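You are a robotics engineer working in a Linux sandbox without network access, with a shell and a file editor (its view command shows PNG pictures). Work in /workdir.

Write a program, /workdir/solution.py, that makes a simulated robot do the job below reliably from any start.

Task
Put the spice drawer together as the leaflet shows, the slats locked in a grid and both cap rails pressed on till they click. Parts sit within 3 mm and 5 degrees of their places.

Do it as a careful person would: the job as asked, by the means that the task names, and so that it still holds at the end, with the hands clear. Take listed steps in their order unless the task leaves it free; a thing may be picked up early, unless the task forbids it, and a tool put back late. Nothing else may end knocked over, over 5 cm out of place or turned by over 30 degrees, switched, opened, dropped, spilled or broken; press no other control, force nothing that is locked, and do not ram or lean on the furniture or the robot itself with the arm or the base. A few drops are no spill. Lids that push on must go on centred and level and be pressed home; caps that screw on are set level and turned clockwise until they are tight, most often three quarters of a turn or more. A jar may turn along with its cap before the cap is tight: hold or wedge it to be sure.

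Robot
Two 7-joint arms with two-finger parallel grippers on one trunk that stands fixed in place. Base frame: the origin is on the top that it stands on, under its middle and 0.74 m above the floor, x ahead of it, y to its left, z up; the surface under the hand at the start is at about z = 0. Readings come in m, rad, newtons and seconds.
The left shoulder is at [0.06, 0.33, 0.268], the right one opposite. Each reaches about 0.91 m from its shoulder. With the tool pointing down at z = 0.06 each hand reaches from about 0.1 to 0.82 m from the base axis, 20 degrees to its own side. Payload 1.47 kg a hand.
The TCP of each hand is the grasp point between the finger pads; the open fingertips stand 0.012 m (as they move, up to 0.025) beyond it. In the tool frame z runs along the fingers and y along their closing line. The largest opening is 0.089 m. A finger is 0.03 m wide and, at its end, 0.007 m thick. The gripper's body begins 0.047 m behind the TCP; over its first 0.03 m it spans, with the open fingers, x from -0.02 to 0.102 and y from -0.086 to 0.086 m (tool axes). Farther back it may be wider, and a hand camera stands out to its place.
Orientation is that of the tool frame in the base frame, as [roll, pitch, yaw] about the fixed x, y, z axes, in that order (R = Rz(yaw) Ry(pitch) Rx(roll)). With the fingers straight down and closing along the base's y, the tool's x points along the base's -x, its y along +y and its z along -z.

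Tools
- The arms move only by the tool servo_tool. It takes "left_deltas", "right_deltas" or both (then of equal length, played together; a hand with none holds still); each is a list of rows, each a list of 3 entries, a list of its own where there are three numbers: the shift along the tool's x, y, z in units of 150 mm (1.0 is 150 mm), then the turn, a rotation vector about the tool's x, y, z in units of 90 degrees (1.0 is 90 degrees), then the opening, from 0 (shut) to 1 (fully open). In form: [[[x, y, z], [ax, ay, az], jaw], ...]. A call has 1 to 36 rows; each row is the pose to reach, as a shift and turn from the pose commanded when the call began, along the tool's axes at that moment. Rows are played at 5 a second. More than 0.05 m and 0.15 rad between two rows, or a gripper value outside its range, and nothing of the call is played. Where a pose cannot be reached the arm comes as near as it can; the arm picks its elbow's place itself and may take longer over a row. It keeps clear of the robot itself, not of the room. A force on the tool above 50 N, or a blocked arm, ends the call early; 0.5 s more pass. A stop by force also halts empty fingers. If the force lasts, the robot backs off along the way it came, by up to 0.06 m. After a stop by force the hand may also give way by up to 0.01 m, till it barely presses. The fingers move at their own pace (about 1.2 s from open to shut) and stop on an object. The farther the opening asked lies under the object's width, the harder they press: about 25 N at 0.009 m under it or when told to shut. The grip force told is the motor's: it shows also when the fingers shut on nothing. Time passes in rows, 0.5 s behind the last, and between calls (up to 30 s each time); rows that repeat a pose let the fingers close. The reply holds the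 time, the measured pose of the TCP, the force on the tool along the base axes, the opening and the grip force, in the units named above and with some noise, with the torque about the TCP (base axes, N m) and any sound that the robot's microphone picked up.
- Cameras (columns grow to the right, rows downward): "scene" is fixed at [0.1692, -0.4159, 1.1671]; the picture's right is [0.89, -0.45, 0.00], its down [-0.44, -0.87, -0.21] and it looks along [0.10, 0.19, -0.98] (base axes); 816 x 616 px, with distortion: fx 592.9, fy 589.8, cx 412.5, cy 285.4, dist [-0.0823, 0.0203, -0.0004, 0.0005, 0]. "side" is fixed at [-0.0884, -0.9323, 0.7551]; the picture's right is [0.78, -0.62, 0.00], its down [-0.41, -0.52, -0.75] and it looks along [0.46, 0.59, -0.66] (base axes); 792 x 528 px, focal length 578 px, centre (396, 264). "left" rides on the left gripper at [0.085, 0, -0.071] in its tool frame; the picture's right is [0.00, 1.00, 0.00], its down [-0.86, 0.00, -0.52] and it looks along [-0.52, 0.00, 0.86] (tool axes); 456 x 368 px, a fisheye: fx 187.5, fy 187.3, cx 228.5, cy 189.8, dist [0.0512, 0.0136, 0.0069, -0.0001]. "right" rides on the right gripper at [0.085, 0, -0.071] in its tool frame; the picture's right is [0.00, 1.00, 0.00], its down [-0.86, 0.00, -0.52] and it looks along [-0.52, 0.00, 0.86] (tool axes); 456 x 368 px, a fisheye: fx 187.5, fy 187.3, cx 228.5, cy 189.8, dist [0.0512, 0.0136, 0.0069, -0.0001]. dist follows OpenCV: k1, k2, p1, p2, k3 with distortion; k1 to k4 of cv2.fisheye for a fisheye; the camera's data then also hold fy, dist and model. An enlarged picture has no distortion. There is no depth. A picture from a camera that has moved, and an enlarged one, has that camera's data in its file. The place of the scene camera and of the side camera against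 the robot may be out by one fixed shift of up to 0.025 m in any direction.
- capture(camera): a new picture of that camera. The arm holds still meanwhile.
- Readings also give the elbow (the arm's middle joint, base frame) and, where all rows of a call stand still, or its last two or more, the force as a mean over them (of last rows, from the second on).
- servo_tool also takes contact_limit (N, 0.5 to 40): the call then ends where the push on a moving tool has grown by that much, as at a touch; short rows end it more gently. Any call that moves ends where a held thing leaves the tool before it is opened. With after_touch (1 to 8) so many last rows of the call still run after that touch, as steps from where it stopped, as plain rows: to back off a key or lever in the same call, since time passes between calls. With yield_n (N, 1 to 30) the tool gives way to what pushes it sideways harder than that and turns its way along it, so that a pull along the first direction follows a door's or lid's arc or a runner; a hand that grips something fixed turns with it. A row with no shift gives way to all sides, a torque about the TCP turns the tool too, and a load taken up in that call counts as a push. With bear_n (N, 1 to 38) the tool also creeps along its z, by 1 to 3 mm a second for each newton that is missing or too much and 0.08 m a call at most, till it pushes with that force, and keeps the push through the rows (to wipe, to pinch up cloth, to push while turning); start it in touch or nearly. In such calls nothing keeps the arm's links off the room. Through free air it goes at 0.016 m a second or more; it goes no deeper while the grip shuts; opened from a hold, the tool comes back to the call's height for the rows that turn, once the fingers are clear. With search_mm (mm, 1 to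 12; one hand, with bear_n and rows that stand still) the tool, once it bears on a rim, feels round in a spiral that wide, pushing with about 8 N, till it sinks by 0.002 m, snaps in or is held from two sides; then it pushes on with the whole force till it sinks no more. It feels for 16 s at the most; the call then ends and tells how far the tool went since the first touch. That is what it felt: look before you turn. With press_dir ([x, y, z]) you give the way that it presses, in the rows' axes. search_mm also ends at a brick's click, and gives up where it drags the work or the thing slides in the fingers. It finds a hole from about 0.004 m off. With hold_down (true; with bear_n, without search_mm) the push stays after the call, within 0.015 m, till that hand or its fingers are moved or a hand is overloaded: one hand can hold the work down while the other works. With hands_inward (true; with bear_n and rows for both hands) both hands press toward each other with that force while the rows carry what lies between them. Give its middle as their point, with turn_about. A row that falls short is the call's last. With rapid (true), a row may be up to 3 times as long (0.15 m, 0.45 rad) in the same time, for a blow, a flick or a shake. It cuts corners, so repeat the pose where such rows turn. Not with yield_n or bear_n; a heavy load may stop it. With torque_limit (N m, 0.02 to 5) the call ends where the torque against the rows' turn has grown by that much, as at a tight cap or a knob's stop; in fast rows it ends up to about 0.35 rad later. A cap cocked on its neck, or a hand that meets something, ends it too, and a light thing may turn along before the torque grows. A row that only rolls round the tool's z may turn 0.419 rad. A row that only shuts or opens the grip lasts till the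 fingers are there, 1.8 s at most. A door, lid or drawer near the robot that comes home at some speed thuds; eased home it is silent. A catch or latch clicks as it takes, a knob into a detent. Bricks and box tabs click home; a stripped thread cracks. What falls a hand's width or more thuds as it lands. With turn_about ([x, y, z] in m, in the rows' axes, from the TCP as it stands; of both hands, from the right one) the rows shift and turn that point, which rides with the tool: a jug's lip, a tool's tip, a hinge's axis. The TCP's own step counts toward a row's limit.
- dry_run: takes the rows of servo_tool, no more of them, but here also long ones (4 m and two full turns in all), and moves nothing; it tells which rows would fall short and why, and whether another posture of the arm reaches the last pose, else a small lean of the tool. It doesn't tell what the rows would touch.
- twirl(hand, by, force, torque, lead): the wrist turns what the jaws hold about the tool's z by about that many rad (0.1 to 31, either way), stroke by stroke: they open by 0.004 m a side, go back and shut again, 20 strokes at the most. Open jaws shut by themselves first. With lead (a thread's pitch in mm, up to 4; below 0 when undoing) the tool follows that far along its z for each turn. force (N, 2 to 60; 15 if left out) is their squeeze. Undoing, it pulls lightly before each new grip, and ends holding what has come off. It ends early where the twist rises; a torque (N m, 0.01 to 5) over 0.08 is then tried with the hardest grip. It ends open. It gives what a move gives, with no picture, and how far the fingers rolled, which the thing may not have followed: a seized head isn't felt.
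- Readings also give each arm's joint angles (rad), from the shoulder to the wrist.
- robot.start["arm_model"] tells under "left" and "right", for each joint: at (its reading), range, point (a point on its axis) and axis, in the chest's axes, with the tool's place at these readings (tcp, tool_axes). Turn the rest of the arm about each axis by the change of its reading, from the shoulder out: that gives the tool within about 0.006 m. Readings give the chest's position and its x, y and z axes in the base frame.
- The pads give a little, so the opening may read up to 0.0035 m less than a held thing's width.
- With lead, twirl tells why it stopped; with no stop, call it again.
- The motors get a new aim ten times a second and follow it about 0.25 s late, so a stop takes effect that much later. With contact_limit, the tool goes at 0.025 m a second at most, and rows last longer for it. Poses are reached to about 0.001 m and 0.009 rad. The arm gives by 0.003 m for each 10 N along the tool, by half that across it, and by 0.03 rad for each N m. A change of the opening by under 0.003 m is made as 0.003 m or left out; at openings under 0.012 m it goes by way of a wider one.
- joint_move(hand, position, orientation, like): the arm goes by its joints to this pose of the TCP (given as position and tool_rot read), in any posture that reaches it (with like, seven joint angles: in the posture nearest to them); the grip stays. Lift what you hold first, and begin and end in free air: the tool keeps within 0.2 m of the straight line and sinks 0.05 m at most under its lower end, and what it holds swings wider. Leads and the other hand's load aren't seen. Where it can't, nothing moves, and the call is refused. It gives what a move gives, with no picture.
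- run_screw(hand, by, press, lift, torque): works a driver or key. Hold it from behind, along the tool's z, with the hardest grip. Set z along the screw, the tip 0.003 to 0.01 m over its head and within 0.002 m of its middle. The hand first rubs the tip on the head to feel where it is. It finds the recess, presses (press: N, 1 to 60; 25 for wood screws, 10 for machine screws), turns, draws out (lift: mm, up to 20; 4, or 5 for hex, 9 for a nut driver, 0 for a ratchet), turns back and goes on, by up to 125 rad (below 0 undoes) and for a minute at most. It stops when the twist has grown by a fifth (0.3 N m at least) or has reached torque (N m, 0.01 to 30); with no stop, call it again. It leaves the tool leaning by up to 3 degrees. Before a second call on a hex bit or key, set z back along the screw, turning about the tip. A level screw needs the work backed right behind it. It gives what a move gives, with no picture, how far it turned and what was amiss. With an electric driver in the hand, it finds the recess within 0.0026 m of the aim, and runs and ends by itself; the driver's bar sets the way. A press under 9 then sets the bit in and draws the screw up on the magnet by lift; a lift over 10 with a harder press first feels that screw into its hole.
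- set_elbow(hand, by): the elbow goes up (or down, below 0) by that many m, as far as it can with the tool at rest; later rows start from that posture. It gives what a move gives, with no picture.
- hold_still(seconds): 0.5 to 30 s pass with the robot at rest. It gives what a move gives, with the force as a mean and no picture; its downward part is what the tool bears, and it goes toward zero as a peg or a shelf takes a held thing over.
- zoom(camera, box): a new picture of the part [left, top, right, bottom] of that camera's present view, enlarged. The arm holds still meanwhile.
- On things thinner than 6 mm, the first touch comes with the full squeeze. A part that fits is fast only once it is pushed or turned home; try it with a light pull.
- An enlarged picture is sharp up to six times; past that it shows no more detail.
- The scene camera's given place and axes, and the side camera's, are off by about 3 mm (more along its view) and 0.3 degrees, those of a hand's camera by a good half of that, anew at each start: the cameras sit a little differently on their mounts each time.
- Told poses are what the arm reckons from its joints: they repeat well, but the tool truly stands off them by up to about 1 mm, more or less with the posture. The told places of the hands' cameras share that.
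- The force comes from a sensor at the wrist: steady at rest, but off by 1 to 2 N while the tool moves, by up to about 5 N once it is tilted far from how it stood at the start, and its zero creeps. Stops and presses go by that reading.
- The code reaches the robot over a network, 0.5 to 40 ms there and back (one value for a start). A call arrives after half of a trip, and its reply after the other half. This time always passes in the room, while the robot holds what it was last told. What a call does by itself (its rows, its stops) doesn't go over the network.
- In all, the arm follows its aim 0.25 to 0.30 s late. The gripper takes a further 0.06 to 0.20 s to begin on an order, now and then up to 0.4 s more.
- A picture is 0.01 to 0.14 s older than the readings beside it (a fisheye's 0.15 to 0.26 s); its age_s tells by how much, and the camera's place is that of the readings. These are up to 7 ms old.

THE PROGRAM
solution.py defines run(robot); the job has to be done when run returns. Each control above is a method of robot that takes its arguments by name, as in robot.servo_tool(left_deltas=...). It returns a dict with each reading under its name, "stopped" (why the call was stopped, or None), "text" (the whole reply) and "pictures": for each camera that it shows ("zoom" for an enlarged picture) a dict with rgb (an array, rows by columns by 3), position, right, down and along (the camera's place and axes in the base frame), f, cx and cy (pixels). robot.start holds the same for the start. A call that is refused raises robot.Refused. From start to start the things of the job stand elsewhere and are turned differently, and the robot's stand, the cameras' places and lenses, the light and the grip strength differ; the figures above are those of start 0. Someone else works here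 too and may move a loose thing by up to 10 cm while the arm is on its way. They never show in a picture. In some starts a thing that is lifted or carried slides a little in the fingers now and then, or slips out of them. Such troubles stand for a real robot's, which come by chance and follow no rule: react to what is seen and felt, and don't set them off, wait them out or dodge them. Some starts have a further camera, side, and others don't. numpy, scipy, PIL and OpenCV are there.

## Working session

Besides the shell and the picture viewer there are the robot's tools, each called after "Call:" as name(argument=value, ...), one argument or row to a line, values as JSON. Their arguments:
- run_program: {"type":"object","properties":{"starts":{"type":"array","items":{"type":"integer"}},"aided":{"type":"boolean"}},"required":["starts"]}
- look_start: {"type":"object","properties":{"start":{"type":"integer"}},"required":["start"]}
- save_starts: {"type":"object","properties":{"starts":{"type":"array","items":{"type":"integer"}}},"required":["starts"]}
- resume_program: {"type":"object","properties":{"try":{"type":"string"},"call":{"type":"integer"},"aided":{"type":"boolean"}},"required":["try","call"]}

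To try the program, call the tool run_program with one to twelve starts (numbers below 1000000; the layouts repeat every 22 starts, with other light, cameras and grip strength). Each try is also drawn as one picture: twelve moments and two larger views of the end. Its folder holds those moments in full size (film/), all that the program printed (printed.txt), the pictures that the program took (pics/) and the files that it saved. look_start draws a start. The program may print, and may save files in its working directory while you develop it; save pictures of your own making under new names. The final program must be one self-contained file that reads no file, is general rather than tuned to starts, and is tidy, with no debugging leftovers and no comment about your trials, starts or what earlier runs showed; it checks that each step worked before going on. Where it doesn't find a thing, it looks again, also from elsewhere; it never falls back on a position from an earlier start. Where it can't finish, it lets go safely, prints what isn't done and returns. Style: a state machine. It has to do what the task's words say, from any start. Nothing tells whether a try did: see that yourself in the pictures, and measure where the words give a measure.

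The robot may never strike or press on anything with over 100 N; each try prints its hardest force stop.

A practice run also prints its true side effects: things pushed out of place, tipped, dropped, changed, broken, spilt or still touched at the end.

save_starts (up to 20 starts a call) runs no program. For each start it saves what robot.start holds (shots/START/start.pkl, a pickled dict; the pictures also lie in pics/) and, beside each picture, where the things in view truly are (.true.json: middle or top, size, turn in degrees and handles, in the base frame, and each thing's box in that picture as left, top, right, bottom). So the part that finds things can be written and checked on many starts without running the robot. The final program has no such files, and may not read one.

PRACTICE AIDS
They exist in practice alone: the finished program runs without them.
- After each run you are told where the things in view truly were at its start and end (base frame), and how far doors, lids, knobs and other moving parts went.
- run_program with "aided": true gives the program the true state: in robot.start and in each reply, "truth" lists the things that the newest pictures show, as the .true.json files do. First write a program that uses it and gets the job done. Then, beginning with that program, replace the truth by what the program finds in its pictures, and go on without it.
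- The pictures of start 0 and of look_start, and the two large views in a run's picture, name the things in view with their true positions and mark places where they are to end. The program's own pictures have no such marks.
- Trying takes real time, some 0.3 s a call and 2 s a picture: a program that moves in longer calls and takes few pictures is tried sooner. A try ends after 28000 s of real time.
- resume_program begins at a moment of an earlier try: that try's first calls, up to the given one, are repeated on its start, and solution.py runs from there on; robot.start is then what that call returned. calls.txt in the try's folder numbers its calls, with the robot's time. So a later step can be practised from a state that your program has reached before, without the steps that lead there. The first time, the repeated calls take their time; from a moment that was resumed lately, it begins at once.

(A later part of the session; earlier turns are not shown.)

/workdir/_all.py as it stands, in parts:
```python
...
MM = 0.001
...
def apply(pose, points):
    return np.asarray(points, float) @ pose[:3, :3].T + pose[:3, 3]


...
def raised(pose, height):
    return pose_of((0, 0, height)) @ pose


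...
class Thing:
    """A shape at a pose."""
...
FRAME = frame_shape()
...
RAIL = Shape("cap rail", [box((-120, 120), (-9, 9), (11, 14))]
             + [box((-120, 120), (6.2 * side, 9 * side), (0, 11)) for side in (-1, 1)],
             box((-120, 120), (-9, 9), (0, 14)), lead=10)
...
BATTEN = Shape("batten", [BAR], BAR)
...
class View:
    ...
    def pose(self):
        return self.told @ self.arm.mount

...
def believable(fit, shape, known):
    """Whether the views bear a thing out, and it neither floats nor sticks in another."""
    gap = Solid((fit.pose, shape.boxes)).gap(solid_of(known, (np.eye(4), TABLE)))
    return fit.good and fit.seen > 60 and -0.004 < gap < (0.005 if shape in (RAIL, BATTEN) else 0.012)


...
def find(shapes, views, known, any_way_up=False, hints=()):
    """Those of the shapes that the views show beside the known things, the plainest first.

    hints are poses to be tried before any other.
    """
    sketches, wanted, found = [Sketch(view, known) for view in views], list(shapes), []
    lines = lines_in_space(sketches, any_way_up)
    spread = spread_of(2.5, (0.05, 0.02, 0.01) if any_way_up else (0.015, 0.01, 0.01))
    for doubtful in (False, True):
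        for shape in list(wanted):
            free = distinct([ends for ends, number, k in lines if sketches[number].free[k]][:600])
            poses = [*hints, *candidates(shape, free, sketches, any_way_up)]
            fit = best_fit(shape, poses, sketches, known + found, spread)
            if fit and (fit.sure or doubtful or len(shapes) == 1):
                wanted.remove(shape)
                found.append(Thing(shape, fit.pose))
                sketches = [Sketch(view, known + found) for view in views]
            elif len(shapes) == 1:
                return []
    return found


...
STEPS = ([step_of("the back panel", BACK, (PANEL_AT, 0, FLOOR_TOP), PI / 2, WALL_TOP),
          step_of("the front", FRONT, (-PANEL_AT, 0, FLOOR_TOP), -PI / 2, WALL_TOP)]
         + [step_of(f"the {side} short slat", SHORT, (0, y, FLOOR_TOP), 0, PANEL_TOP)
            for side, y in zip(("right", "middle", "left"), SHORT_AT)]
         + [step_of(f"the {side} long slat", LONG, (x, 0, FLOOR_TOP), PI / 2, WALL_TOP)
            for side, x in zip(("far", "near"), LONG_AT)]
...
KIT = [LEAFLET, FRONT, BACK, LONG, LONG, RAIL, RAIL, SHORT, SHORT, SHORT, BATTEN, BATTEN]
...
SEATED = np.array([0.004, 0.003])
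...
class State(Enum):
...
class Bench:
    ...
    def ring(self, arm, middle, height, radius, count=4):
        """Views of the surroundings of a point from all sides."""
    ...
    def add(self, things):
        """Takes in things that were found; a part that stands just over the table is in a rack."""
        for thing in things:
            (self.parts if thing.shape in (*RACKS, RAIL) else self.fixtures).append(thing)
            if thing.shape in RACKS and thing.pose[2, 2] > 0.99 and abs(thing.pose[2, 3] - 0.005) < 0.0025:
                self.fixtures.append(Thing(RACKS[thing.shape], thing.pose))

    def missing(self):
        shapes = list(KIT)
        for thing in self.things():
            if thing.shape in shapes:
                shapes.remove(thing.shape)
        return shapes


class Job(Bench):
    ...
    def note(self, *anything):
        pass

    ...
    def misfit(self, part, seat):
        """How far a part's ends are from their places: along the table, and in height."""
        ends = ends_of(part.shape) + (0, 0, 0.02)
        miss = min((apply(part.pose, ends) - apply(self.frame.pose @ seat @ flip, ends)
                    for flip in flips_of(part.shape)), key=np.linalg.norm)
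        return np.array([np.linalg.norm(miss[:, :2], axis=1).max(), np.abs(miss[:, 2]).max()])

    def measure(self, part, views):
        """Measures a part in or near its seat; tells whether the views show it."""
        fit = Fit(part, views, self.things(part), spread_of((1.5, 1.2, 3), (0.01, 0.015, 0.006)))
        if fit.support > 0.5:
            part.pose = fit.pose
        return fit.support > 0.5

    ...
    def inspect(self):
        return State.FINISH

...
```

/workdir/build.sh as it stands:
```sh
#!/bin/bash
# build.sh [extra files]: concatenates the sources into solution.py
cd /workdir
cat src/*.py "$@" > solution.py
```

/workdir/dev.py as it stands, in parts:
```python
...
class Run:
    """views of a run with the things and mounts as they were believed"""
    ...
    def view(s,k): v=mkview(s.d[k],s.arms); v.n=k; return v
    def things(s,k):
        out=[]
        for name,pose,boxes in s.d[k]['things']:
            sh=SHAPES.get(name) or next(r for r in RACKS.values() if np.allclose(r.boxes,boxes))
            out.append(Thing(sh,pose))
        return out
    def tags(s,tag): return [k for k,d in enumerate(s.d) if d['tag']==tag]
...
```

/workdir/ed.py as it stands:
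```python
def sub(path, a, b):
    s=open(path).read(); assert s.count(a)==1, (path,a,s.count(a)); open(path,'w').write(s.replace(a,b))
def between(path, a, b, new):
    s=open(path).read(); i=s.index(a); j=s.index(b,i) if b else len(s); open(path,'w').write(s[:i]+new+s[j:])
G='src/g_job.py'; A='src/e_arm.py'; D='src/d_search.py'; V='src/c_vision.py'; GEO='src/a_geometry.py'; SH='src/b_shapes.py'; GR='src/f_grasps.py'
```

```bash
cd /workdir && cat -n src/g_job.py | sed -n 1,300p
```

```text
     1	
     2	
     3	# ---------------------------------------------------------------- the job
     4	
     5	class Step(NamedTuple):
     6	    """A step of the leaflet. seat is the part's place in the frame's axes, x away from the robot;
     7	    entrance is how high over that place the part first meets what takes it."""
     8	    name: str
     9	    shape: Shape
    10	    seat: np.ndarray
    11	    entrance: float
    12	
    13	
    14	def step_of(name, shape, place, yaw, meets):
    15	    return Step(name, shape, pose_of(np.array(place) * MM, (0, 0, yaw)), (meets - place[2]) * MM)
    16	
    17	
    18	STEPS = ([step_of("the back panel", BACK, (PANEL_AT, 0, FLOOR_TOP), PI / 2, WALL_TOP),
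    19	          step_of("the front", FRONT, (-PANEL_AT, 0, FLOOR_TOP), -PI / 2, WALL_TOP)]
    20	         + [step_of(f"the {side} short slat", SHORT, (0, y, FLOOR_TOP), 0, PANEL_TOP)
    21	            for side, y in zip(("right", "middle", "left"), SHORT_AT)]
    22	         + [step_of(f"the {side} long slat", LONG, (x, 0, FLOOR_TOP), PI / 2, WALL_TOP)
    23	            for side, x in zip(("far", "near"), LONG_AT)]
    24	         + [step_of(f"the {side} cap rail", RAIL, (0, y, RAIL_FOOT), 0, WALL_TOP)
    25	            for side, y in (("right", -WALL_AT), ("left", WALL_AT))])
    26	KIT = [LEAFLET, FRONT, BACK, LONG, LONG, RAIL, RAIL, SHORT, SHORT, SHORT, BATTEN, BATTEN]
    27	
    28	CLEARANCE = 0.028
    29	HOVER = 0.03
    30	STAND_OFF = 0.06
    31	OFF_MIDDLE = 0.051
    32	NUDGES = ((0, 0), (0.8, 0), (0, 1.3), (0, -1.3), (1.5, 0), (-0.9, 0), (0.8, 2), (0.8, -2))
    33	VISITS = 12
    34	SEATED = np.array([0.004, 0.003])
    35	MEETING = np.array([0.34, 0.0, 0.27])
    36	HANDS_APART = 0.025
    37	
    38	
    39	class State(Enum):
    40	    SURVEY = auto()
    41	    CALIBRATE = auto()
    42	    IDENTIFY = auto()
    43	    CHOOSE = auto()
    44	    LOCATE = auto()
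    45	    SEARCH = auto()
    46	    PICK = auto()
    47	    RESTAGE = auto()
    48	    HAND_OVER = auto()
    49	    ALIGN = auto()
    50	    INSERT = auto()
    51	    PRESS = auto()
    52	    VERIFY = auto()
    53	    RECOVER = auto()
    54	    INSPECT = auto()
    55	    FINISH = auto()
    56	
    57	
    58	def core_corners(thing):
    59	    return apply(thing.pose, list(itertools.product(*thing.shape.core.T)))
    60	
    61	
    62	def ends_of(shape):
    63	    """The two ends of a part's foot, in its axes."""
    64	    return np.array([(x, 0, 0) for x in shape.core[:, 0]])
    65	
    66	
    67	def flips_of(shape):
    68	    """The turns that leave a part as it was."""
    69	    return [np.eye(4)] + [pose_of(turn=(0, 0, PI))] * (shape not in (BACK, FRONT))
    70	
    71	
    72	class Bench:
    73	    """What is known of the things on the table, and the moves and looks among them."""
    74	
    75	    def __init__(self, robot):
    76	        self.arms = [Arm(robot, name) for name in ("left", "right")]
    77	        self.frame, self.fixtures, self.parts, self.fitted = None, [], [], {}
    78	
    79	    def things(self, *left_out):
    80	        return [thing for thing in [self.frame] + self.fixtures + self.parts
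    81	                if thing and thing not in left_out]
    82	
    83	    def room(self, left_out, hands=()):
    84	        """The solid that hands and their loads keep off: the things, the table, the arms' feet."""
    85	        return solid_of([*self.things(left_out), *hands], (np.eye(4), TABLE),
    86	                        *[(pose_of((*arm.shoulder, 0)), PILLAR) for arm in self.arms])
    87	
    88	    def partner(self, arm):
    89	        return self.arms[arm is self.arms[0]]
    90	
    91	    def nearest_arms(self, position):
    92	        return sorted(self.arms, key=lambda arm: np.linalg.norm(position[:2] - arm.shoulder))
    93	
    94	    def move(self, arm, goal):
    95	        """Up, across at the least height that is clear, and down to the goal."""
    96	        room, best = self.room(arm.held, hands=[self.partner(arm).hand]), None
    97	        hand = hand_boxes(max(arm.opening, arm.width))
    98	        load = [(np.eye(4), hand)] + ([(arm.hold, arm.held.shape.boxes)] if arm.held else [])
    99	        for height in max(arm.aim[2, 3], goal[2, 3]) + np.arange(0, 0.25, 0.02):
   100	            start, above = (raised(pose, height - pose[2, 3]) for pose in (arm.aim, goal))
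   101	            across = [start] + arm.sweep(start, above)
   102	            gap = min(Solid(*[(pose @ at, boxes) for at, boxes in load]).gap(room) for pose in across)
   103	            if best is None or gap > best[0] + MM:
   104	                best = gap, line(arm.aim, start, 0.02) + across + [above] + line(above, goal, 0.025)
   105	            if gap > CLEARANCE:
   106	                break
   107	        arm.go(best[1])
   108	
   109	    def park(self, arm):
   110	        if distance(arm.aim, arm.home) > 0.01:
   111	            self.move(arm, arm.home)
   112	            arm.straighten()
   113	
   114	    def views_from(self, arm, poses, points):
   115	        self.park(self.partner(arm))
   116	        views = []
   117	        for pose in poses:
   118	            self.move(arm, arm.kept_in_reach(pose))
   119	            views.append(arm.look(points))
   120	        return views
   121	
   122	    def ring(self, arm, middle, height, radius, count=4):
   123	        """Views of the surroundings of a point from all sides."""
   124	        wrists = np.linspace(0.25, 1.75, count)[::1 if arm.split(arm.aim)[0] < PI else -1] * PI
   125	        poses = [hand_pose((*middle[:2], height + 0.03 * (k % 2)), arm.bearing(middle) + wrist)
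   126	                 for k, wrist in enumerate(wrists)]
   127	        points = [(middle[0] + radius * np.cos(turn), middle[1] + radius * np.sin(turn), 0.05)
   128	                  for turn in np.arange(8) * PI / 4]
   129	        return self.views_from(arm, poses, points)
   130	
   131	    def tour(self, height=0.33):
   132	        """Views of the whole table: each hand goes over its half in a zigzag."""
   133	        views = []
   134	        for arm in sorted(self.arms, key=lambda arm: distance(arm.aim, arm.home)):
   135	            self.park(arm)
   136	        for arm in self.arms:
   137	            outer, middle = WORKSPACE[int(arm.side > 0), 1] - 0.12 * arm.side, WORKSPACE[:, 1].mean()
   138	            for k, y in enumerate(np.linspace(outer, middle, 7)):
   139	                pose = hand_pose((0.27 + 0.18 * (k % 2), y, height), arm.side * PI / 2)
   140	                points = [(x, y + side * arm.side, 0.03) for x in (0.12, 0.58) for side in (-0.24, 0.2)]
   141	                views += self.views_from(arm, [pose], points)
   142	        return views
   143	
   144	    def place_frame(self, pose):
   145	        """Sets the frame on the table, facing the robot; the fitted parts go with it."""
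   146	        self.frame.pose = pose_of((*pose[:2, 3], 0), (0, 0, heading(pose) + PI * (pose[0, 0] < 0)))
   147	        for part, place in self.fitted.items():
   148	            part.pose = self.frame.pose @ place
   149	
   150	    def refit_frame(self, views):
   151	        """Measures the frame anew; tells whether the views show it near its last place."""
   152	        for spread in (spread_of((1.5, 1.5, 0.02), (1e-4, 1e-4, 0.006)),
   153	                       spread_of((8, 8, 0.02), (1e-4, 1e-4, 0.04))):
   154	            fit = Fit(self.frame, views, self.things(self.frame), spread)
   155	            if fit.support > 0.45:
   156	                self.place_frame(fit.pose)
   157	                return True
   158	        return False
   159	
   160	    def add(self, things):
   161	        """Takes in things that were found; a part that stands just over the table is in a rack."""
   162	        for thing in things:
   163	            (self.parts if thing.shape in (*RACKS, RAIL) else self.fixtures).append(thing)
   164	            if thing.shape in RACKS and thing.pose[2, 2] > 0.99 and abs(thing.pose[2, 3] - 0.005) < 0.0025:
   165	                self.fixtures.append(Thing(RACKS[thing.shape], thing.pose))
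   166	
   167	    def missing(self):
   168	        shapes = list(KIT)
   169	        for thing in self.things():
   170	            if thing.shape in shapes:
   171	                shapes.remove(thing.shape)
   172	        return shapes
   173	
   174	
   175	class Job(Bench):
   176	    """The state machine: each state is a method that returns the next state."""
   177	
   178	    def __init__(self, robot):
   179	        super().__init__(robot)
   180	        self.steps, self.views, self.visits = list(STEPS), [], Counter()
   181	        self.arm = self.part = self.grasp = self.flip = None
   182	        self.source, self.spoilt, self.caught, self.away = [], [], 0, 1
   183	
   184	    def run(self):
   185	        state = State.SURVEY
   186	        while state is not State.FINISH:
   187	            self.visits[state] += 1
   188	            if self.visits[state] > VISITS:
   189	                break
   190	            try:
   191	                state = getattr(self, state.name.lower())()
   192	            except Dropped:
   193	                state = State.SEARCH
   194	            except Blocked:
   195	                state = State.RECOVER
   196	        self.finish()
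   197	
   198	    @property
   199	    def step(self):
   200	        return self.steps[0]
   201	
   202	    @property
   203	    def clicked(self):
   204	        """Whether more clicks have been heard than the rails fitted so far account for."""
   205	        return sum(arm.clicks for arm in self.arms) > sum(part.shape is RAIL for part in self.fitted)
   206	
   207	    def target(self, flip):
   208	        """Where the step's part belongs; a short slat follows the panels' play in their grooves."""
   209	        seat = self.step.seat
   210	        if self.step.shape is SHORT:
   211	            back, front = (place[1, 3] for place in list(self.fitted.values())[:2])
   212	            seat = (pose_of((0, (back + front) / 2, 0)) @ seat
   213	                    @ pose_of(turn=(0, 0, (back - front) / (2 * PANEL_AT * MM))))
   214	        return self.frame.pose @ seat @ flip
   215	
   216	    # ---- finding the kit
   217	
   218	    def survey(self):
   219	        self.views = self.tour(0.33 + 0.03 * (self.visits[State.SURVEY] - 1))
   220	        if self.frame:
   221	            return State.IDENTIFY
   222	        for self.frame in find([FRAME], self.views, []):
   223	            return State.CALIBRATE
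   224	        return State.SURVEY if self.visits[State.SURVEY] < 3 else State.FINISH
   225	
   226	    def calibrate(self):
   227	        views = [view for arm in self.arms[::-1] for view in self.ring(arm, self.frame.middle, 0.22, 0.18)]
   228	        calibrate(self.frame, views, self.things(self.frame))
   229	        self.place_frame(self.frame.pose)
   230	        return State.IDENTIFY
   231	
   232	    def identify(self):
   233	        self.add(find(self.missing(), self.views, self.things(), self.visits[State.SURVEY] > 2))
   234	        complete = all(shape in (LEAFLET, BATTEN) for shape in self.missing())
   235	        return State.CHOOSE if complete or self.visits[State.SURVEY] > 2 else State.SURVEY
   236	
   237	    # ---- taking a part
   238	
   239	    def choose(self):
   240	        if not self.steps:
   241	            return State.INSPECT
   242	        self.visits.clear()
   243	        self.spoilt, self.caught = [], 0
   244	        loose = [part for part in self.parts if part.shape is self.step.shape and part not in self.fitted]
   245	        self.part = min(loose, key=lambda part: distance(part.pose, self.frame.pose @ self.step.seat),
   246	                        default=None)
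   247	        self.source = [self.part.pose] if self.part else []
   248	        return State.LOCATE if self.part else State.SEARCH
   249	
   250	    def seat_flip(self, arm, grasp):
   251	        """The way round in which this grasp can bring the part to its seat, if there is one."""
   252	        if grasp.quarter or abs(grasp.along) > OFF_MIDDLE:
   253	            return None
   254	        room, wrist = self.room(self.part), arm.split(self.part.pose @ grasp.pose)[0]
   255	        flips = [flip for flip in flips_of(self.part.shape) if arm.may_reach(self.target(flip) @ grasp.pose)
   256	                 and grasp.clears(self.target(flip), room)]
   257	        return min(flips, key=lambda flip: abs(arm.split(self.target(flip) @ grasp.pose)[0] - wrist),
   258	                   default=None)
   259	
   260	    def plan(self):
   261	        """Chooses the arm and the grasp for the part as it lies; tells whether there are any."""
   262	        part, room, options = self.part, self.room(self.part), []
   263	        for quarter in range(4):
   264	            slant = (part.pose @ pose_of(turn=(quarter * PI / 2, 0, 0)))[2, 2]
   265	            for rank, arm in enumerate(self.nearest_arms(part.middle) if slant > 0.55 else ()):
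   266	                for grasp in grasps_of(part.shape, quarter):
   267	                    outwards = (part.pose @ grasp.pose)[0, 0] > 0
   268	                    options.append((grasp.cost + 3 * rank + 6 * (1 - slant) + 2 * (quarter > 0)
   269	                                    + 0.3 * (not outwards), arm, grasp))
   270	        trials = 0
   271	        for _, arm, grasp in sorted(options, key=lambda option: option[0]):
   272	            tool = part.pose @ grasp.pose
   273	            if (not arm.may_reach(tool) or any(distance(tool, old) < 0.015 for old in self.spoilt)
   274	                    or not grasp.clears(part.pose, room)):
   275	                continue
   276	            flip = self.seat_flip(arm, grasp)
   277	            if flip is None and not (grasp.quarter or part.shape is RAIL):
   278	                continue
   279	            self.park(self.partner(arm))
   280	            seat = [] if flip is None else [raised(self.target(flip) @ grasp.pose, height)
   281	                                            for height in (self.step.entrance + HOVER, 0)]
   282	            if arm.can_reach([backed(tool, STAND_OFF), tool] + seat):
   283	                self.arm, self.grasp, self.flip = arm, grasp, flip
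   284	                return True
   285	            trials += 1
   286	            if trials > 30:
   287	                break
   288	        return False
   289	
   290	    def locate(self):
   291	        if not self.plan():
   292	            return State.SEARCH if self.visits[State.SEARCH] < 2 else State.FINISH
   293	        arm, part, expected = self.arm, self.part, self.part.pose
   294	        arm.opening = self.grasp.opening
   295	        self.move(arm, backed(part.pose @ self.grasp.pose, STAND_OFF))
   296	        fit = Fit(part, [arm.look(core_corners(part))], self.things(part),
   297	                  self.spread_as_it_lies(part))
   298	        if not fit.good:
   299	            return State.SEARCH
   300	        part.pose = fit.pose
```

```bash
cd /workdir && cat -n src/g_job.py | sed -n 300,580p
```

```text
   300	        part.pose = fit.pose
   301	        moved = np.linalg.norm(apply(expected, ends_of(part.shape)) - apply(part.pose, ends_of(part.shape)), axis=1)
   302	        return State.PICK if moved.max() < 0.004 else State.LOCATE
   303	
   304	    def spread_as_it_lies(self, part):
   305	        """The doubt in a resting part's pose: it is mostly level, along the table."""
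   306	        upright = np.abs(part.pose[2, :3])
   307	        return spread_of(2.5 - 1.8 * upright, 0.003 + 0.012 * upright)
   308	
   309	    def search(self):
   310	        lost, shape, tries = self.part, self.step.shape, self.visits[State.SEARCH]
   311	        if lost in self.parts:
   312	            self.parts.remove(lost)
   313	        for arm in self.arms:
   314	            arm.let_go(FULL_OPENING)
   315	            arm.glide(raised(arm.aim, max(0, 0.24 - arm.aim[2, 3])))
   316	        if lost and tries % 3:
   317	            views = self.ring(self.nearest_arms(lost.middle)[0], lost.middle, 0.22 + 0.03 * (tries % 3), 0.22, 7)
   318	        else:
   319	            views = self.tour()
   320	        self.refit_frame(views)
   321	        seat = self.target(np.eye(4))
   322	        for self.part in find([shape], views, self.things(), True, [seat] + self.source):
   323	            self.part.pose = right_way_round(self.part, views, self.things(), lost.pose if lost else seat)
   324	            self.parts.append(self.part)
   325	            return State.VERIFY if self.misfit(self.part, self.step.seat).max() < 0.005 else State.LOCATE
   326	        return State.SEARCH if tries < 6 else State.FINISH
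   327	
   328	    def close_on(self, arm, grasp):
   329	        """Goes in from the stand-off and shuts the fingers; tells whether they hold the part."""
   330	        part, goal = self.part, self.part.pose @ grasp.pose
   331	        arm.glide(backed(goal, 0.032), 0.015)
   332	        if arm.feel(goal, 5):
   333	            if distance(arm.pose, goal) > 0.003:
   334	                return False
   335	            arm.glide(backed(arm.aim, 1.2 * MM))
   336	        rest = arm.load
   337	        arm.grip(0)
   338	        if abs(arm.width - grasp.width) > 0.003:
   339	            arm.grip(grasp.opening)
   340	            return False
   341	        off = step_between(goal, arm.pose) * (1, 0, 1, 0, 1, 0)
   342	        arm.take(part, inverse(grasp.pose @ pose_of(off[:3], off[3:])))
   343	        arm.glide(arm.eased(arm.load - rest))
   344	        return True
   345	
   346	    def pick(self):
   347	        arm, grasp = self.arm, self.grasp
   348	        if not self.close_on(arm, grasp):
   349	            self.spoilt += [self.part.pose @ grasp.pose] * (self.visits[State.PICK] > 1)
   350	            arm.glide(backed(arm.aim, STAND_OFF), 0.015)
   351	            return State.SEARCH
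   352	        arm.glide(raised(arm.aim, 0.03), 0.008)
   353	        return self.after_grasp()
   354	
   355	    def after_grasp(self):
   356	        if self.grasp.quarter:
   357	            return State.HAND_OVER
   358	        return State.RESTAGE if self.flip is None else State.ALIGN
   359	
   360	    def free_place(self):
   361	        """The tool's nearest pose that sets the held part on the table with room all round it."""
   362	        arm, others = self.arm, solid_of(self.things(self.part))
   363	        shape, upright = self.part.shape, hand_pose((*arm.aim[:2, 3], 0), arm.split(arm.aim)[1])
   364	        depth = apply(upright @ arm.hold, shape.corners)[:, 2].min()
   365	        for shift in sorted(itertools.product(np.arange(-0.4, 0.41, 0.01), repeat=2), key=np.linalg.norm):
   366	            tool = pose_of((*shift, -depth)) @ upright
   367	            if (within_reach(apply(tool @ arm.hold, ends_of(shape)), 0.06).all() and arm.may_reach(tool)
   368	                    and distance(tool, arm.kept_in_reach(tool)) < MM
   369	                    and Solid((tool @ arm.hold, shape.boxes)).gap(others) > 0.032):
   370	                return tool
   371	        return None
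   372	
   373	    def put_down(self):
   374	        arm, place = self.arm, self.free_place()
   375	        if place is not None:
   376	            self.move(arm, raised(place, 0.025))
   377	        arm.feel(raised(arm.aim, -0.3), 4)
   378	        arm.let_go(min(self.grasp.width + 0.012, FULL_OPENING))
   379	        arm.glide(raised(arm.aim, STAND_OFF), 0.015)
   380	
   381	    def restage(self):
   382	        self.put_down()
   383	        return State.LOCATE
   384	
   385	    def meetings(self):
   386	        """The ways to pass the held part on, a right angle nearer to its top: each is the pose of
   387	        the hand that gives, the other hand's grasp and the way round to the seat."""
   388	        giver, taker = self.arm, self.partner(self.arm)
   389	        grasps = [grasp for quarter in ((0,) if self.grasp.quarter % 2 else (1, 3))
   390	                  for grasp in grasps_of(self.part.shape, quarter)]
   391	        for grasp, yaw in itertools.product(sorted(grasps, key=lambda grasp: grasp.cost), (PI, 0)):
   392	            offered = pose_of(turn=(-giver.side * PI / 4, 0, 0)) @ hand_pose((0, 0, 0), yaw)
   393	            taken = offered @ giver.hold @ grasp.pose
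   394	            hands = [Solid((pose, hand_boxes(width)), (pose, finger_boxes(width + 0.024)))
   395	                     for pose, width in ((offered, giver.width), (taken, grasp.width))]
   396	            if taken[2, 2] < -0.5 and hands[0].gap(hands[1]) > HANDS_APART:
   397	                flip = self.seat_flip(taker, grasp)
   398	                if grasp.quarter or flip is not None:
   399	                    yield pose_of(MEETING - taken[:3, 3] / 2) @ offered, grasp, flip
   400	
   401	    def hand_over(self):
   402	        giver, taker, part = self.arm, self.partner(self.arm), self.part
   403	        self.park(taker)
   404	        for offered, grasp, flip in itertools.islice(self.meetings(), 12):
   405	            if giver.can_reach([offered]):
   406	                self.move(giver, offered)
   407	                tool = part.pose @ grasp.pose
   408	                if taker.can_reach([backed(tool, STAND_OFF), tool]):
   409	                    break
   410	        else:
   411	            return State.RESTAGE
   412	        taker.opening = grasp.opening
   413	        self.move(taker, backed(tool, STAND_OFF))
   414	        fit = Fit(part, [taker.look(core_corners(part))], [giver.hand], spread_of(3, 0.02))
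   415	        if fit.good:
   416	            giver.take(part, inverse(giver.pose) @ fit.pose)
   417	        if not self.close_on(taker, grasp):
   418	            taker.glide(backed(taker.aim, STAND_OFF), 0.015)
   419	            return State.HAND_OVER
   420	        self.arm, self.grasp, self.flip = taker, grasp, flip
   421	        giver.let_go(min(giver.width + 0.024, FULL_OPENING))
   422	        giver.glide(backed(giver.aim, STAND_OFF), 0.012)
   423	        self.park(giver)
   424	        self.move(taker, hand_pose(taker.aim[:3, 3], taker.split(taker.aim)[1]))
   425	        taker.straighten()
   426	        return self.after_grasp()
   427	
   428	    # ---- fitting it
   429	
   430	    def hover(self, inwards=0.0):
   431	        """The tool's pose that holds the part over its seat, or drawn in by a share from there."""
   432	        target = self.target(self.flip)
   433	        shift = inwards * (self.frame.pose - target)[:2, 3]
   434	        return pose_of((*shift, self.step.entrance + HOVER)) @ target @ inverse(self.arm.hold)
   435	
   436	    def align(self):
   437	        arm, part, hover = self.arm, self.part, self.hover(0.2)
   438	        self.move(arm, hover)
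   439	        edge = apply(arm.pose, [(x, 0, 0) for x in (0.02, 0.12)])
   440	        views = [arm.look(edge), arm.look(core_corners(self.frame))]
   441	        if not self.refit_frame(views):
   442	            views = self.ring(arm, self.frame.middle, 0.3, 0.24)
   443	            for frame in find([FRAME], views, self.things(self.frame, *self.fitted)):
   444	                self.place_frame(frame.pose)
   445	            return State.ALIGN
   446	        for spread in (spread_of((0.7 + self.caught, 0.7, 4), (0.004, 0.015, 0.004)),
   447	                       spread_of((12, 1.5, 8), (0.004, 0.08, 0.004))):
   448	            fit = Fit(part, views[:1], self.things(part), spread, pivot=inverse(arm.hold)[:3, 3])
   449	            if fit.support > 0.55 and (fit.good or not self.caught):
   450	                arm.take(part, inverse(arm.pose) @ fit.pose)
   451	                break
   452	        near = distance(hover, self.hover(0.2)) < 0.01 and angle_between(hover, self.hover()) < 0.04
   453	        return State.INSERT if near or self.visits[State.ALIGN] % 3 == 0 else State.ALIGN
   454	
   455	    def note(self, *anything):
   456	        pass
   457	
   458	    def lower(self):
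   459	        """Lowers the part towards its seat, steering it through the air and then giving way to
   460	        the grooves. Tells how high over the seat it came to rest, and the load that stopped it."""
   461	        arm, part, entrance = self.arm, self.part, self.step.entrance
   462	        along, across = NUDGES[self.caught % len(NUDGES)]
   463	        goal = self.target(self.flip) @ pose_of((self.away * along * MM, across * MM, 0)) @ inverse(arm.hold)
   464	        ends, stalls = apply(arm.hold, ends_of(part.shape)), 0
   465	        arm.glide(raised(goal, entrance + HOVER), 0.01)
   466	        rest, load, height = arm.load, np.zeros(6), entrance + HOVER
   467	        while height > -0.008 and stalls < 3:
   468	            aside = np.linalg.norm(load[:2]) > 2.5
   469	            drop = 0.002 if aside else 0.007 if height > entrance - 0.012 else 0.01
   470	            aim = arm.steered(goal, ends) if height > entrance + 0.002 else arm.eased(load)
   471	            met = arm.feel(raised(aim, -drop), 8 + 3 * stalls)
   472	            load, height = arm.load - rest, arm.pose[2, 3] - goal[2, 3]
   473	            self.note(height, load, met, (apply(arm.pose, ends) - apply(goal, ends))[:, :2].ravel() * 1000)
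   474	            borne = met or load[2] > 3 or abs(load[3:] @ part.pose[:3, 1]) > 0.25
   475	            if borne and not 0.005 < height < entrance - 0.0045:
   476	                break
   477	            stalls += met or load[2] > 8
   478	        return height, load
   479	
   480	    def insert(self):
   481	        arm, part = self.arm, self.part
   482	        height, load = self.lower()
   483	        if height > min(0.012, self.step.entrance - 0.0045):
   484	            tipping = load[3:] @ part.pose[:3, 1]
   485	            self.caught += 1
   486	            self.away = np.sign(tipping) if abs(tipping) > 0.1 else self.away
   487	            return State.ALIGN
   488	        arm.glide(raised(arm.eased(load), GIVE * max(0, load[2])))
   489	        arm.let_go(self.grasp.width + 0.014)
   490	        arm.glide(backed(arm.aim, 0.04), 0.012)
   491	        part.pose = self.target(self.flip)
   492	        return State.PRESS if part.shape is RAIL else State.VERIFY
   493	
   494	    def press(self):
   495	        arm, part = self.arm, self.part
   496	        top, force = part.shape.core.mean(axis=0), 34 if part.shape is RAIL else 12
   497	        top[2] = part.shape.core[1, 2] + tip_reach(0)
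   498	        yaw = arm.split(arm.aim)[1]
   499	        arm.grip(0)
   500	        for along in (0, 0.07, -0.07) if part.shape is RAIL else (0,):
   501	            touch = hand_pose(apply(part.pose, top + (along, 0, 0)), yaw)
   502	            self.move(arm, raised(touch, 0.025))
   503	            rest = arm.load
   504	            arm.glide(raised(touch, 0.01))
   505	            arm.feel(raised(arm.aim, -0.04), 5)
   506	            for _ in range(10):
   507	                if self.clicked or arm.load[2] - rest[2] > force:
   508	                    break
   509	                deeper = raised(arm.eased(arm.load - rest), -0.002)
   510	                arm.play([deeper] * 3)
   511	                self.note(arm.pose[2, 3] - touch[2, 3], arm.load - rest, arm.clicks)
   512	            arm.glide(raised(arm.pose, 0.02), 0.01)
   513	            if self.clicked:
   514	                break
   515	        return State.VERIFY
   516	
   517	    def misfit(self, part, seat):
   518	        """How far a part's ends are from their places: along the table, and in height."""
   519	        ends = ends_of(part.shape) + (0, 0, 0.02)
   520	        miss = min((apply(part.pose, ends) - apply(self.frame.pose @ seat @ flip, ends)
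   521	                    for flip in flips_of(part.shape)), key=np.linalg.norm)
   522	        return np.array([np.linalg.norm(miss[:, :2], axis=1).max(), np.abs(miss[:, 2]).max()])
   523	
   524	    def measure(self, part, views):
   525	        """Measures a part in or near its seat; tells whether the views show it."""
   526	        fit = Fit(part, views, self.things(part), spread_of((1.5, 1.2, 3), (0.01, 0.015, 0.006)))
   527	        if fit.support > 0.5:
   528	            part.pose = fit.pose
   529	        return fit.support > 0.5
   530	
   531	    def verify(self):
   532	        arm, part = self.arm, self.part
   533	        arm.opening = FULL_OPENING
   534	        above = hand_pose((*part.middle[:2], 0.21), arm.split(arm.aim)[1])
   535	        views = self.views_from(arm, [above @ pose_of((0, aside, 0)) for aside in (-0.07, 0.07)],
   536	                                core_corners(part))
   537	        if part.shape is not RAIL:
   538	            self.refit_frame(views)
   539	        if not self.measure(part, views) and not self.clicked:
   540	            return State.SEARCH
   541	        aside, high = self.misfit(part, self.step.seat) > SEATED
   542	        self.note(0, self.misfit(part, self.step.seat) * 1000)
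   543	        if not self.clicked:
   544	            if (high or part.shape is RAIL) and not aside and self.visits[State.PRESS] < 2:
   545	                return State.PRESS
   546	            if aside or high:
   547	                return State.LOCATE
   548	        self.fitted[part] = inverse(self.frame.pose) @ part.pose
   549	        self.steps.pop(0)
   550	        arm.straighten()
   551	        return State.CHOOSE
   552	
   553	    def recover(self):
   554	        for arm in self.arms:
   555	            arm.play(line(arm.aim, raised(arm.aim, 0.04), 0.01))
   556	            arm.straighten()
   557	        if self.part is None:
   558	            return State.SURVEY
   559	        return self.after_grasp() if self.arm and self.arm.held else State.SEARCH
   560	
   561	    def inspect(self):
   562	        return State.FINISH
   563	
   564	    def finish(self):
   565	        for arm in self.arms:
   566	            if arm.held:
   567	                self.put_down()
   568	        for arm in self.arms:
   569	            self.park(arm)
   570	        print("Not done: " + ", ".join(step.name for step in self.steps) if self.steps
   571	              else "The drawer is assembled.")
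   572	
   573	
   574	def run(robot):
   575	    Job(robot).run()
```

```bash
cd /workdir && cat tail_dev.py tail_drop.py dev.py lg.sh t11.py t7.py; ls runs; cat /tmp/cfg.py
```

```text
# ================= development hooks
import pickle, time
_LOG = open('log.txt', 'w'); _VIEWS = []; _T0 = time.process_time(); _CTX = {'state': '', 't': 0}
np.set_printoptions(precision=4, suppress=True, linewidth=170)
def _show(p): return '(%.1f %.1f %.1f | %.2f %.2f %.2f)' % (*(p[:3, 3] * 1000), *Rotation.from_matrix(p[:3, :3]).as_euler('xyz', degrees=True))
def _log(*a): print(*a, file=_LOG, flush=True)
def _pack(things): return [(t.shape.name, t.pose, t.shape.boxes) for t in things if t.shape]
_look = Arm.look
def _look2(self, *a, **k):
    v = _look(self, *a, **k); v.n = len(_VIEWS); j = _CTX['job']
    _VIEWS.append(dict(tag=_CTX['state'], arm=self.name, told=v.told, focal=v.focal, centre=v.centre, rgb=v.image.astype(np.uint8), gripper=v.gripper, mount=self.mount, things=_pack(j.things()), truth=_CTX.get('truth'), held=self.held and (self.held.shape.name, self.hold)))
    if _CTX.get('truth') and j.part and _CTX['state'] not in ('survey', 'calibrate'):
        t = min(_CTX['truth'], key=lambda t: np.linalg.norm(t['centre'] - j.part.middle))
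        _log('    truth', t['name'], t['centre'], t['yaw'], t['tilt'], t['foot_top_z'], 'believed', j.part.middle)
    return v
Arm.look = _look2
_read = Arm.read
def _read2(self, reply):
    _CTX['t'] = reply.get('time_s', 0)
    x = [l for l in reply.get('text', '').splitlines() if not l.startswith(('left', 'right', 'chest', 'time', 'stops so far')) and 'as much as was asked' not in l and 'picture' not in l]
    if x and _CTX['state']: _log('    !', self.name, ' / '.join(x)[:300])
    _read(self, reply)
Arm.read = _read2
_can = Arm.can_reach
def _can2(self, poses):
    r = _can(self, poses)
    if not r: _log('    no reach', self.name, [_show(p) for p in poses])
    return r
Arm.can_reach = _can2
_fit = Fit.__init__
def _fit2(self, thing, views, others, spread, *a, **k):
    _fit(self, thing, views, others, spread, *a, **k)
    if _CTX['state'] != 'calibrate':
        pv = pose_of(k.get('pivot', thing.shape.middle))
        _log('    fit', thing.shape.name, 'v%d-%d' % (views[0].n, views[-1].n), _show(self.pose), 'step', np.round(step_between(thing.pose @ pv, self.pose @ pv) * 1000, 1), 'sup %.2f end %.2f n %d ev %.0f' % (self.support, self.end_support, self.seen, self.evidence))
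Fit.__init__ = _fit2
def _note(self, *a):
    if not isinstance(a[0], Fit): _log('     ', '%.1f' % (a[0] * 1000), *[np.round(x, 1 if len(x) == 4 else 2) if isinstance(x, np.ndarray) else x for x in a[1:]])
Job.note = _note
def _wrap(name):
    f = getattr(Job, name)
    def g(self):
        _CTX['state'] = name; _CTX['job'] = self; _CTX.setdefault('seq', []).append(name)
        _log('%s [%s] call %d t=%.0f cpu=%.0f' % (name.upper(), self.steps[0].name if self.steps else '', _CTX['calls'], _CTX['t'], time.process_time() - _T0))
        try: return f(self)
        except (Dropped, Blocked) as e:
            _log('    **', type(e).__name__, [_show(a.pose) for a in self.arms]); _CTX['seq'].append(type(e).__name__.upper()); raise
        finally:
            if name == 'calibrate': _log('    mounts', [_show(a.mount) for a in self.arms], _show(self.frame.pose))
            if name in ('pick', 'hand_over') and self.grasp: _log('    grasp', self.arm.name, 'q', self.grasp.quarter, 'along %.0f open %.0f w %.1f' % (self.grasp.along * 1000, self.grasp.opening * 1000, self.arm.width * 1000), _show(self.grasp.pose))
    setattr(Job, name, g)
for _s in State: _wrap(_s.name.lower())
_run = run
class _Robot:
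    def __init__(s, r): s._r = r
    def __getattr__(s, k):
        f = getattr(s._r, k)
        if k in ('start', 'Refused'): return f
        def g(**kw):
            _CTX['calls'] += 1
            try: r = f(**kw)
            except s._r.Refused as e:
                _log('    refused', k, str(e)[:200]); raise
            if r.get('truth'): _CTX['truth'] = r['truth']
            return r
        return g
def run(robot):
    _CTX['calls'] = 0
    try: _run(_Robot(robot))
    finally:
        pickle.dump(_VIEWS, open('data.pkl', 'wb'))
        c = Counter(_CTX['seq']); base = dict(survey=1, calibrate=1, identify=1, choose=10, locate=9, pick=9, align=9, insert=9, verify=9, press=2, inspect=1, finish=1)
        print('extra', {k: v - base.get(k, 0) for k, v in c.items() if v != base.get(k, 0)}, 't=%.0f cpu=%.0f' % (_CTX['t'], time.process_time() - _T0))


# ================= forced drops (development only)
_move = Bench.move
_DROPPED = set()
def _move2(self, arm, goal):
    if not (_CTX['state'] == 'align' and arm.held and self.step.name not in _DROPPED and self.step.shape in DROP_SHAPES):
        return _move(self, arm, goal)
    _DROPPED.add(self.step.name)
    rng = _CTX.setdefault('rng', np.random.default_rng(SEED + int(arm.robot.start['pictures']['left']['rgb'].sum())))
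    def go(path):
        del arm.go
        cut = int(rng.integers(1, len(path) + 1))
        arm.go(path[:cut]); _log('    FORCED DROP', cut, len(path), _show(arm.held.pose))
        arm.held, arm.opening = None, arm.width + 0.012
        arm.play(path[cut:cut + 3] + [path[min(cut + 2, len(path) - 1)]] * 4)
        raise Dropped
    arm.go = go
    _move(self, arm, goal)
Bench.move = _move2
"""dev harness: loads src/*.py into this module"""
import glob, pickle, sys, time, json, os
exec(compile(''.join(open(f).read() for f in sorted(glob.glob('/workdir/src/*.py'))), '/workdir/_all.py', 'exec'))
open('/workdir/_all.py','w').write(''.join(open(f).read() for f in sorted(glob.glob('/workdir/src/*.py'))))
from view import tile
np.set_printoptions(precision=4, suppress=True, linewidth=170)
class FakeArm:
    def __init__(s, name): s.name=name; s.mount=np.eye(4)
def mkview(d, arms):
    v=View.__new__(View); v.arm=arms[d['arm']]; v.told=d['told']; v.focal=d['focal']; v.centre=d['centre']; v.rgb=d['rgb']
    v.image=d['rgb'].astype(np.float32); v.size=np.array(v.image.shape[1::-1]); v.gripper=d['gripper']; v.tag=d.get('tag'); return v
def loadviews(path):
    arms={n:FakeArm(n) for n in ('left','right')}
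    return [mkview(d,arms) for d in pickle.load(open(path,'rb'))], arms
def draw(v, things, others=(), s=2, gain=1.4, label='', crop=None):
    im=v.image[:,:,::-1]
    im=(255*(im/255.)**(1/gain)).astype(np.uint8)
    im=cv2.resize(im,None,fx=s,fy=s,interpolation=cv2.INTER_CUBIC)
    cols=[(0,255,0),(255,255,0),(0,0,255),(255,0,255),(0,255,255),(255,128,0)]
    for k,t in enumerate(things):
        idx=v.visible(t,[o for o in list(things)+list(others) if o is not t])
        px=(v.project(apply(t.pose,t.shape.points[idx]))[0]+0.5)*s-0.5
        for p in px: cv2.circle(im,(int(p[0]*16),int(p[1]*16)),10,cols[k%6],-1,cv2.LINE_AA,4)
    cv2.putText(im,label,(2,14),0,0.5,(0,255,0),1)
    if crop is not None: im=im[crop[1]*s:crop[3]*s,crop[0]*s:crop[2]*s]
    return im
def upright(x,y,z,yaw): return pose_of((x,y,z),(0,0,np.radians(yaw)))
def true_things(start):
    T={}
    for f in glob.glob(f'/workdir/shots/{start%22}/pics/*.true.json'):
        j=json.load(open(f)); j=j if isinstance(j,list) else j.get('things')
        for t in j: T[(t['name'],tuple(t['centre']))]=t
    return list(T.values())
def thing_from_truth(t):
    n=t['name']; c=np.array(t['centre']); yaw=t['yaw']
    sh={'drawer frame':FRAME,'drawer back panel':BACK,'spice drawer front':FRONT,'short divider slat':SHORT,'long divider slat':LONG,'cap rail':RAIL}.get(n)
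    if sh is None: return None
    return sh,c,yaw
def show(p): return '(%.1f %.1f %.1f | %.2f %.2f %.2f)'%(*(p[:3,3]*1000),*Rotation.from_matrix(p[:3,:3]).as_euler('xyz',degrees=True))
def scene_of(start):
    out=[]
    for t in true_things(start):
        r=thing_from_truth(t)
        if r is None: continue
        sh,c,yaw=r
        if sh in (FRAME,RAIL): yaw+=90
        p=upright(*c,yaw)@pose_of(-sh.middle)
        out.append(Thing(sh,p))
    out+= [Thing(BATTEN,upright(0.33,0.229,0,0)),Thing(BATTEN,upright(0.33,-0.590,0,0))]
    out+=[Thing(RACKS[t.shape],t.pose) for t in out if t.shape in RACKS and t.pose[2,3]>0.003]
    return out
SHAPES={s.name:s for s in (FRAME,BACK,FRONT,SHORT,LONG,RAIL,BATTEN,LEAFLET)}
class Run:
    """views of a run with the things and mounts as they were believed"""
        s.d=pickle.load(open(path+'/data.pkl','rb')); s.arms={n:FakeArm(n) for n in ('left','right')}
        for d in s.d: s.arms[d['arm']].mount=d['mount']
    def view(s,k): v=mkview(s.d[k],s.arms); v.n=k; return v
    def things(s,k):
        out=[]
        for name,pose,boxes in s.d[k]['things']:
            sh=SHAPES.get(name) or next(r for r in RACKS.values() if np.allclose(r.boxes,boxes))
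            out.append(Thing(sh,pose))
        return out
    def tags(s,tag): return [k for k,d in enumerate(s.d) if d['tag']==tag]
def put(ims, cols=2, path='v/a.png'):
    h=max(i.shape[0] for i in ims); w=max(i.shape[1] for i in ims); rows=-(-len(ims)//cols)
    out=np.zeros((rows*h,cols*w,3),np.uint8)
    for k,i in enumerate(ims): out[k//cols*h:k//cols*h+i.shape[0],k%cols*w:k%cols*w+i.shape[1]]=i
    cv2.imwrite(path,out)
#!/bin/bash
# lg.sh RUN_startN : compact state sequence
grep -n '^[A-Z]\|\*\*' runs/$1/log.txt | awk '{split($1,a,":"); if (a[2]=="") printf "%s:*%s ", a[1], $3; else printf "%s:%s ", a[1], substr(a[2],1,3)}'; echo
from dev import *
for name in sys.argv[1:]:
    r=Run('runs/'+name); vs=[r.view(k) for k in range(14)]; F=[t for t in r.things(r.tags('locate')[0]) if t.shape is FRAME]
    t0=time.time(); f=find(KIT,vs,F); print(name,len(f),'%.0f s'%(time.time()-t0),[(t.shape.name[:5],*np.round(t.pose[:3,3]*1000).astype(int).tolist()) for t in f])
from dev import *
r=Run('runs/'+sys.argv[1]); ims=[]
for k in map(int,sys.argv[2:]):
    T=r.things(k); ims.append(draw(r.view(k),[t for t in T if t.shape.name not in('rack','leaflet','batten')],T and [t for t in T if t.shape.name in('rack','leaflet','batten')],s=2,label=str(k)))
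put(ims)
002_start1
004_start0
005_start0
006_start0
007_start0
008_start0
009_start1
009_start10
009_start2
009_start3
009_start4
009_start5
009_start6
009_start7
009_start8
009_start9
010_start11
010_start12
010_start13
010_start14
010_start15
010_start16
010_start17
010_start18
010_start19
010_start20
010_start21
010_start27
011_start3
012_start0
012_start16
012_start19
012_start21
012_start3
012_start8
013_start1
013_start8
014_start1
014_start8
015_start0
015_start10
015_start15
015_start20
015_start3
015_start5
016_start15
SEED, DROP_SHAPES = 1, (BACK, SHORT, LONG, RAIL)
```

```bash
cd /workdir && python - <<'E'
from ed import *
sub(D,'''    return fit.good and fit.seen > 60 and -0.004 < gap < (0.005 if shape in (RAIL, BATTEN) else 0.012)
''','''    return fit.good and fit.seen > 60 and -0.007 < gap < (0.005 if shape in (RAIL, BATTEN) else 0.012)


def out_of_table(shape, pose):
    return raised(pose, max(0, -apply(pose, shape.corners)[:, 2].min()))
''')
sub(D,'''                found.append(Thing(shape, fit.pose))
''','''                found.append(Thing(shape, out_of_table(shape, fit.pose)))
''')
sub(G,'''        self.add(find(self.missing(), self.views, self.things(), self.visits[State.SURVEY] > 2))
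''','''        shapes = [shape for shape in self.missing() if shape is not BATTEN]
        self.add(find(shapes, self.views, self.things(), self.visits[State.SURVEY] > 2))
        self.add(find([BATTEN] * self.missing().count(BATTEN), self.views, self.things()))
''')
E
cat > t11.py <<'E'
from dev import *
for name in sys.argv[1:]:
    r=Run('runs/'+name); vs=[r.view(k) for k in range(14)]; F=[t for t in r.things(r.tags('locate')[0]) if t.shape is FRAME]
    t0=time.time(); f=find(KIT[:-2],vs,F); f+=find(KIT[-2:],vs,F+f); print(name,len(f),'%.0f s'%(time.time()-t0),[(t.shape.name[:5],*np.round(t.pose[:3,3]*1000).astype(int).tolist()) for t in f])
E
(python t11.py 014_start1 014_start8 015_start0 015_start10 &  python t11.py 015_start15 015_start20 015_start3 015_start5; wait)
```

```text
014_start1 12 26 s [('leafl', 484, -139, 5), ('front', 330, -475, 4), ('back ', 330, 27, 4), ('long ', 331, -383, 6), ('long ', 331, -432, 5), ('cap r', 362, -668, 0), ('cap r', 320, 262, 0), ('short', 330, 80, 4), ('short', 330, 177, 4), ('short', 330, 129, 3), ('batte', 330, -589, 0), ('batte', 330, 233, 0)]
014_start8 12 42 s [('leafl', 490, -129, 4), ('front', 330, -477, 4), ('back ', 330, 26, 6), ('long ', 330, -385, 4), ('long ', 330, -433, 4), ('cap r', 350, 315, 0), ('cap r', 337, -669, 1), ('short', 330, 174, 5), ('short', 330, 78, 4), ('short', 330, 126, 5), ('batte', 329, 230, 1), ('batte', 330, -591, 0)]
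015_start0 12 24 s [('leafl', 495, -130, 4), ('front', 331, -478, 5), ('back ', 331, 25, 5), ('long ', 331, -386, 4), ('long ', 332, -434, 4), ('cap r', 361, -685, 1), ('cap r', 391, 282, 0), ('short', 331, 78, 3), ('short', 331, 174, 4), ('short', 331, 126, 4), ('batte', 331, 230, 0), ('batte', 331, -592, 1)]
015_start10 12 26 s [('leafl', 510, -51, 4), ('front', 330, -478, 4), ('back ', 330, 24, 6), ('long ', 330, -387, 5), ('long ', 330, -435, 6), ('cap r', 380, 283, 0), ('cap r', 300, -676, 0), ('short', 330, 173, 5), ('short', 330, 77, 5), ('short', 330, 125, 5), ('batte', 330, 229, 0), ('batte', 331, -592, 1)]
015_start15 12 50 s [('leafl', 519, -168, 4), ('front', 331, -478, 5), ('back ', 331, 25, 5), ('long ', 331, -385, 5), ('long ', 331, -434, 5), ('cap r', 281, 295, 0), ('cap r', 354, -649, 0), ('short', 331, 78, 4), ('short', 331, 174, 4), ('short', 330, 126, 5), ('batte', 330, 230, 1), ('batte', 330, -591, 0)]
015_start20 12 66 s [('leafl', 508, -165, 4), ('front', 330, -476, 4), ('back ', 330, 26, 4), ('long ', 330, -384, 5), ('long ', 331, -433, 5), ('cap r', 364, 277, 1), ('cap r', 273, -647, 0), ('short', 330, 175, 4), ('short', 330, 79, 4), ('short', 331, 127, 4), ('batte', 331, 232, 0), ('batte', 330, -590, 1)]
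015_start3 12 25 s [('leafl', 513, -165, 4), ('front', 403, -652, 0), ('back ', 330, 25, 5), ('long ', 331, -434, 5), ('long ', 329, -385, 5), ('cap r', 233, 268, 0), ('cap r', 437, -562, 0), ('short', 330, 174, 5), ('short', 330, 78, 4), ('short', 330, 126, 5), ('batte', 330, -591, 0), ('batte', 330, 230, 1)]
015_start5 12 18 s [('leafl', 497, -207, 5), ('front', 331, -476, 5), ('back ', 330, 25, 6), ('long ', 331, -385, 6), ('long ', 331, -433, 6), ('cap r', 330, 277, 1), ('cap r', 312, -654, 1), ('short', 330, 77, 6), ('short', 330, 173, 6), ('short', 330, 126, 6), ('batte', 330, 229, 1), ('batte', 331, -591, 1)]
```

```bash
cd /workdir && python - <<'E'
from ed import *
sub(G,'''    def inspect(self):
        return State.FINISH
''','''    def inspect(self):
        views = self.ring(self.arm, self.frame.middle, 0.24, 0.18)
        for step, part in zip(STEPS, self.fitted):
            if self.measure(part, views) and (self.misfit(part, step.seat) > SEATED + MM).any():
                self.steps.append(step)
            self.note(0, self.misfit(part, step.seat) * 1000)
        return State.FINISH
''')
E
./build.sh tail_dev.py; python -c "import solution"
```

```text
(no output)
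```

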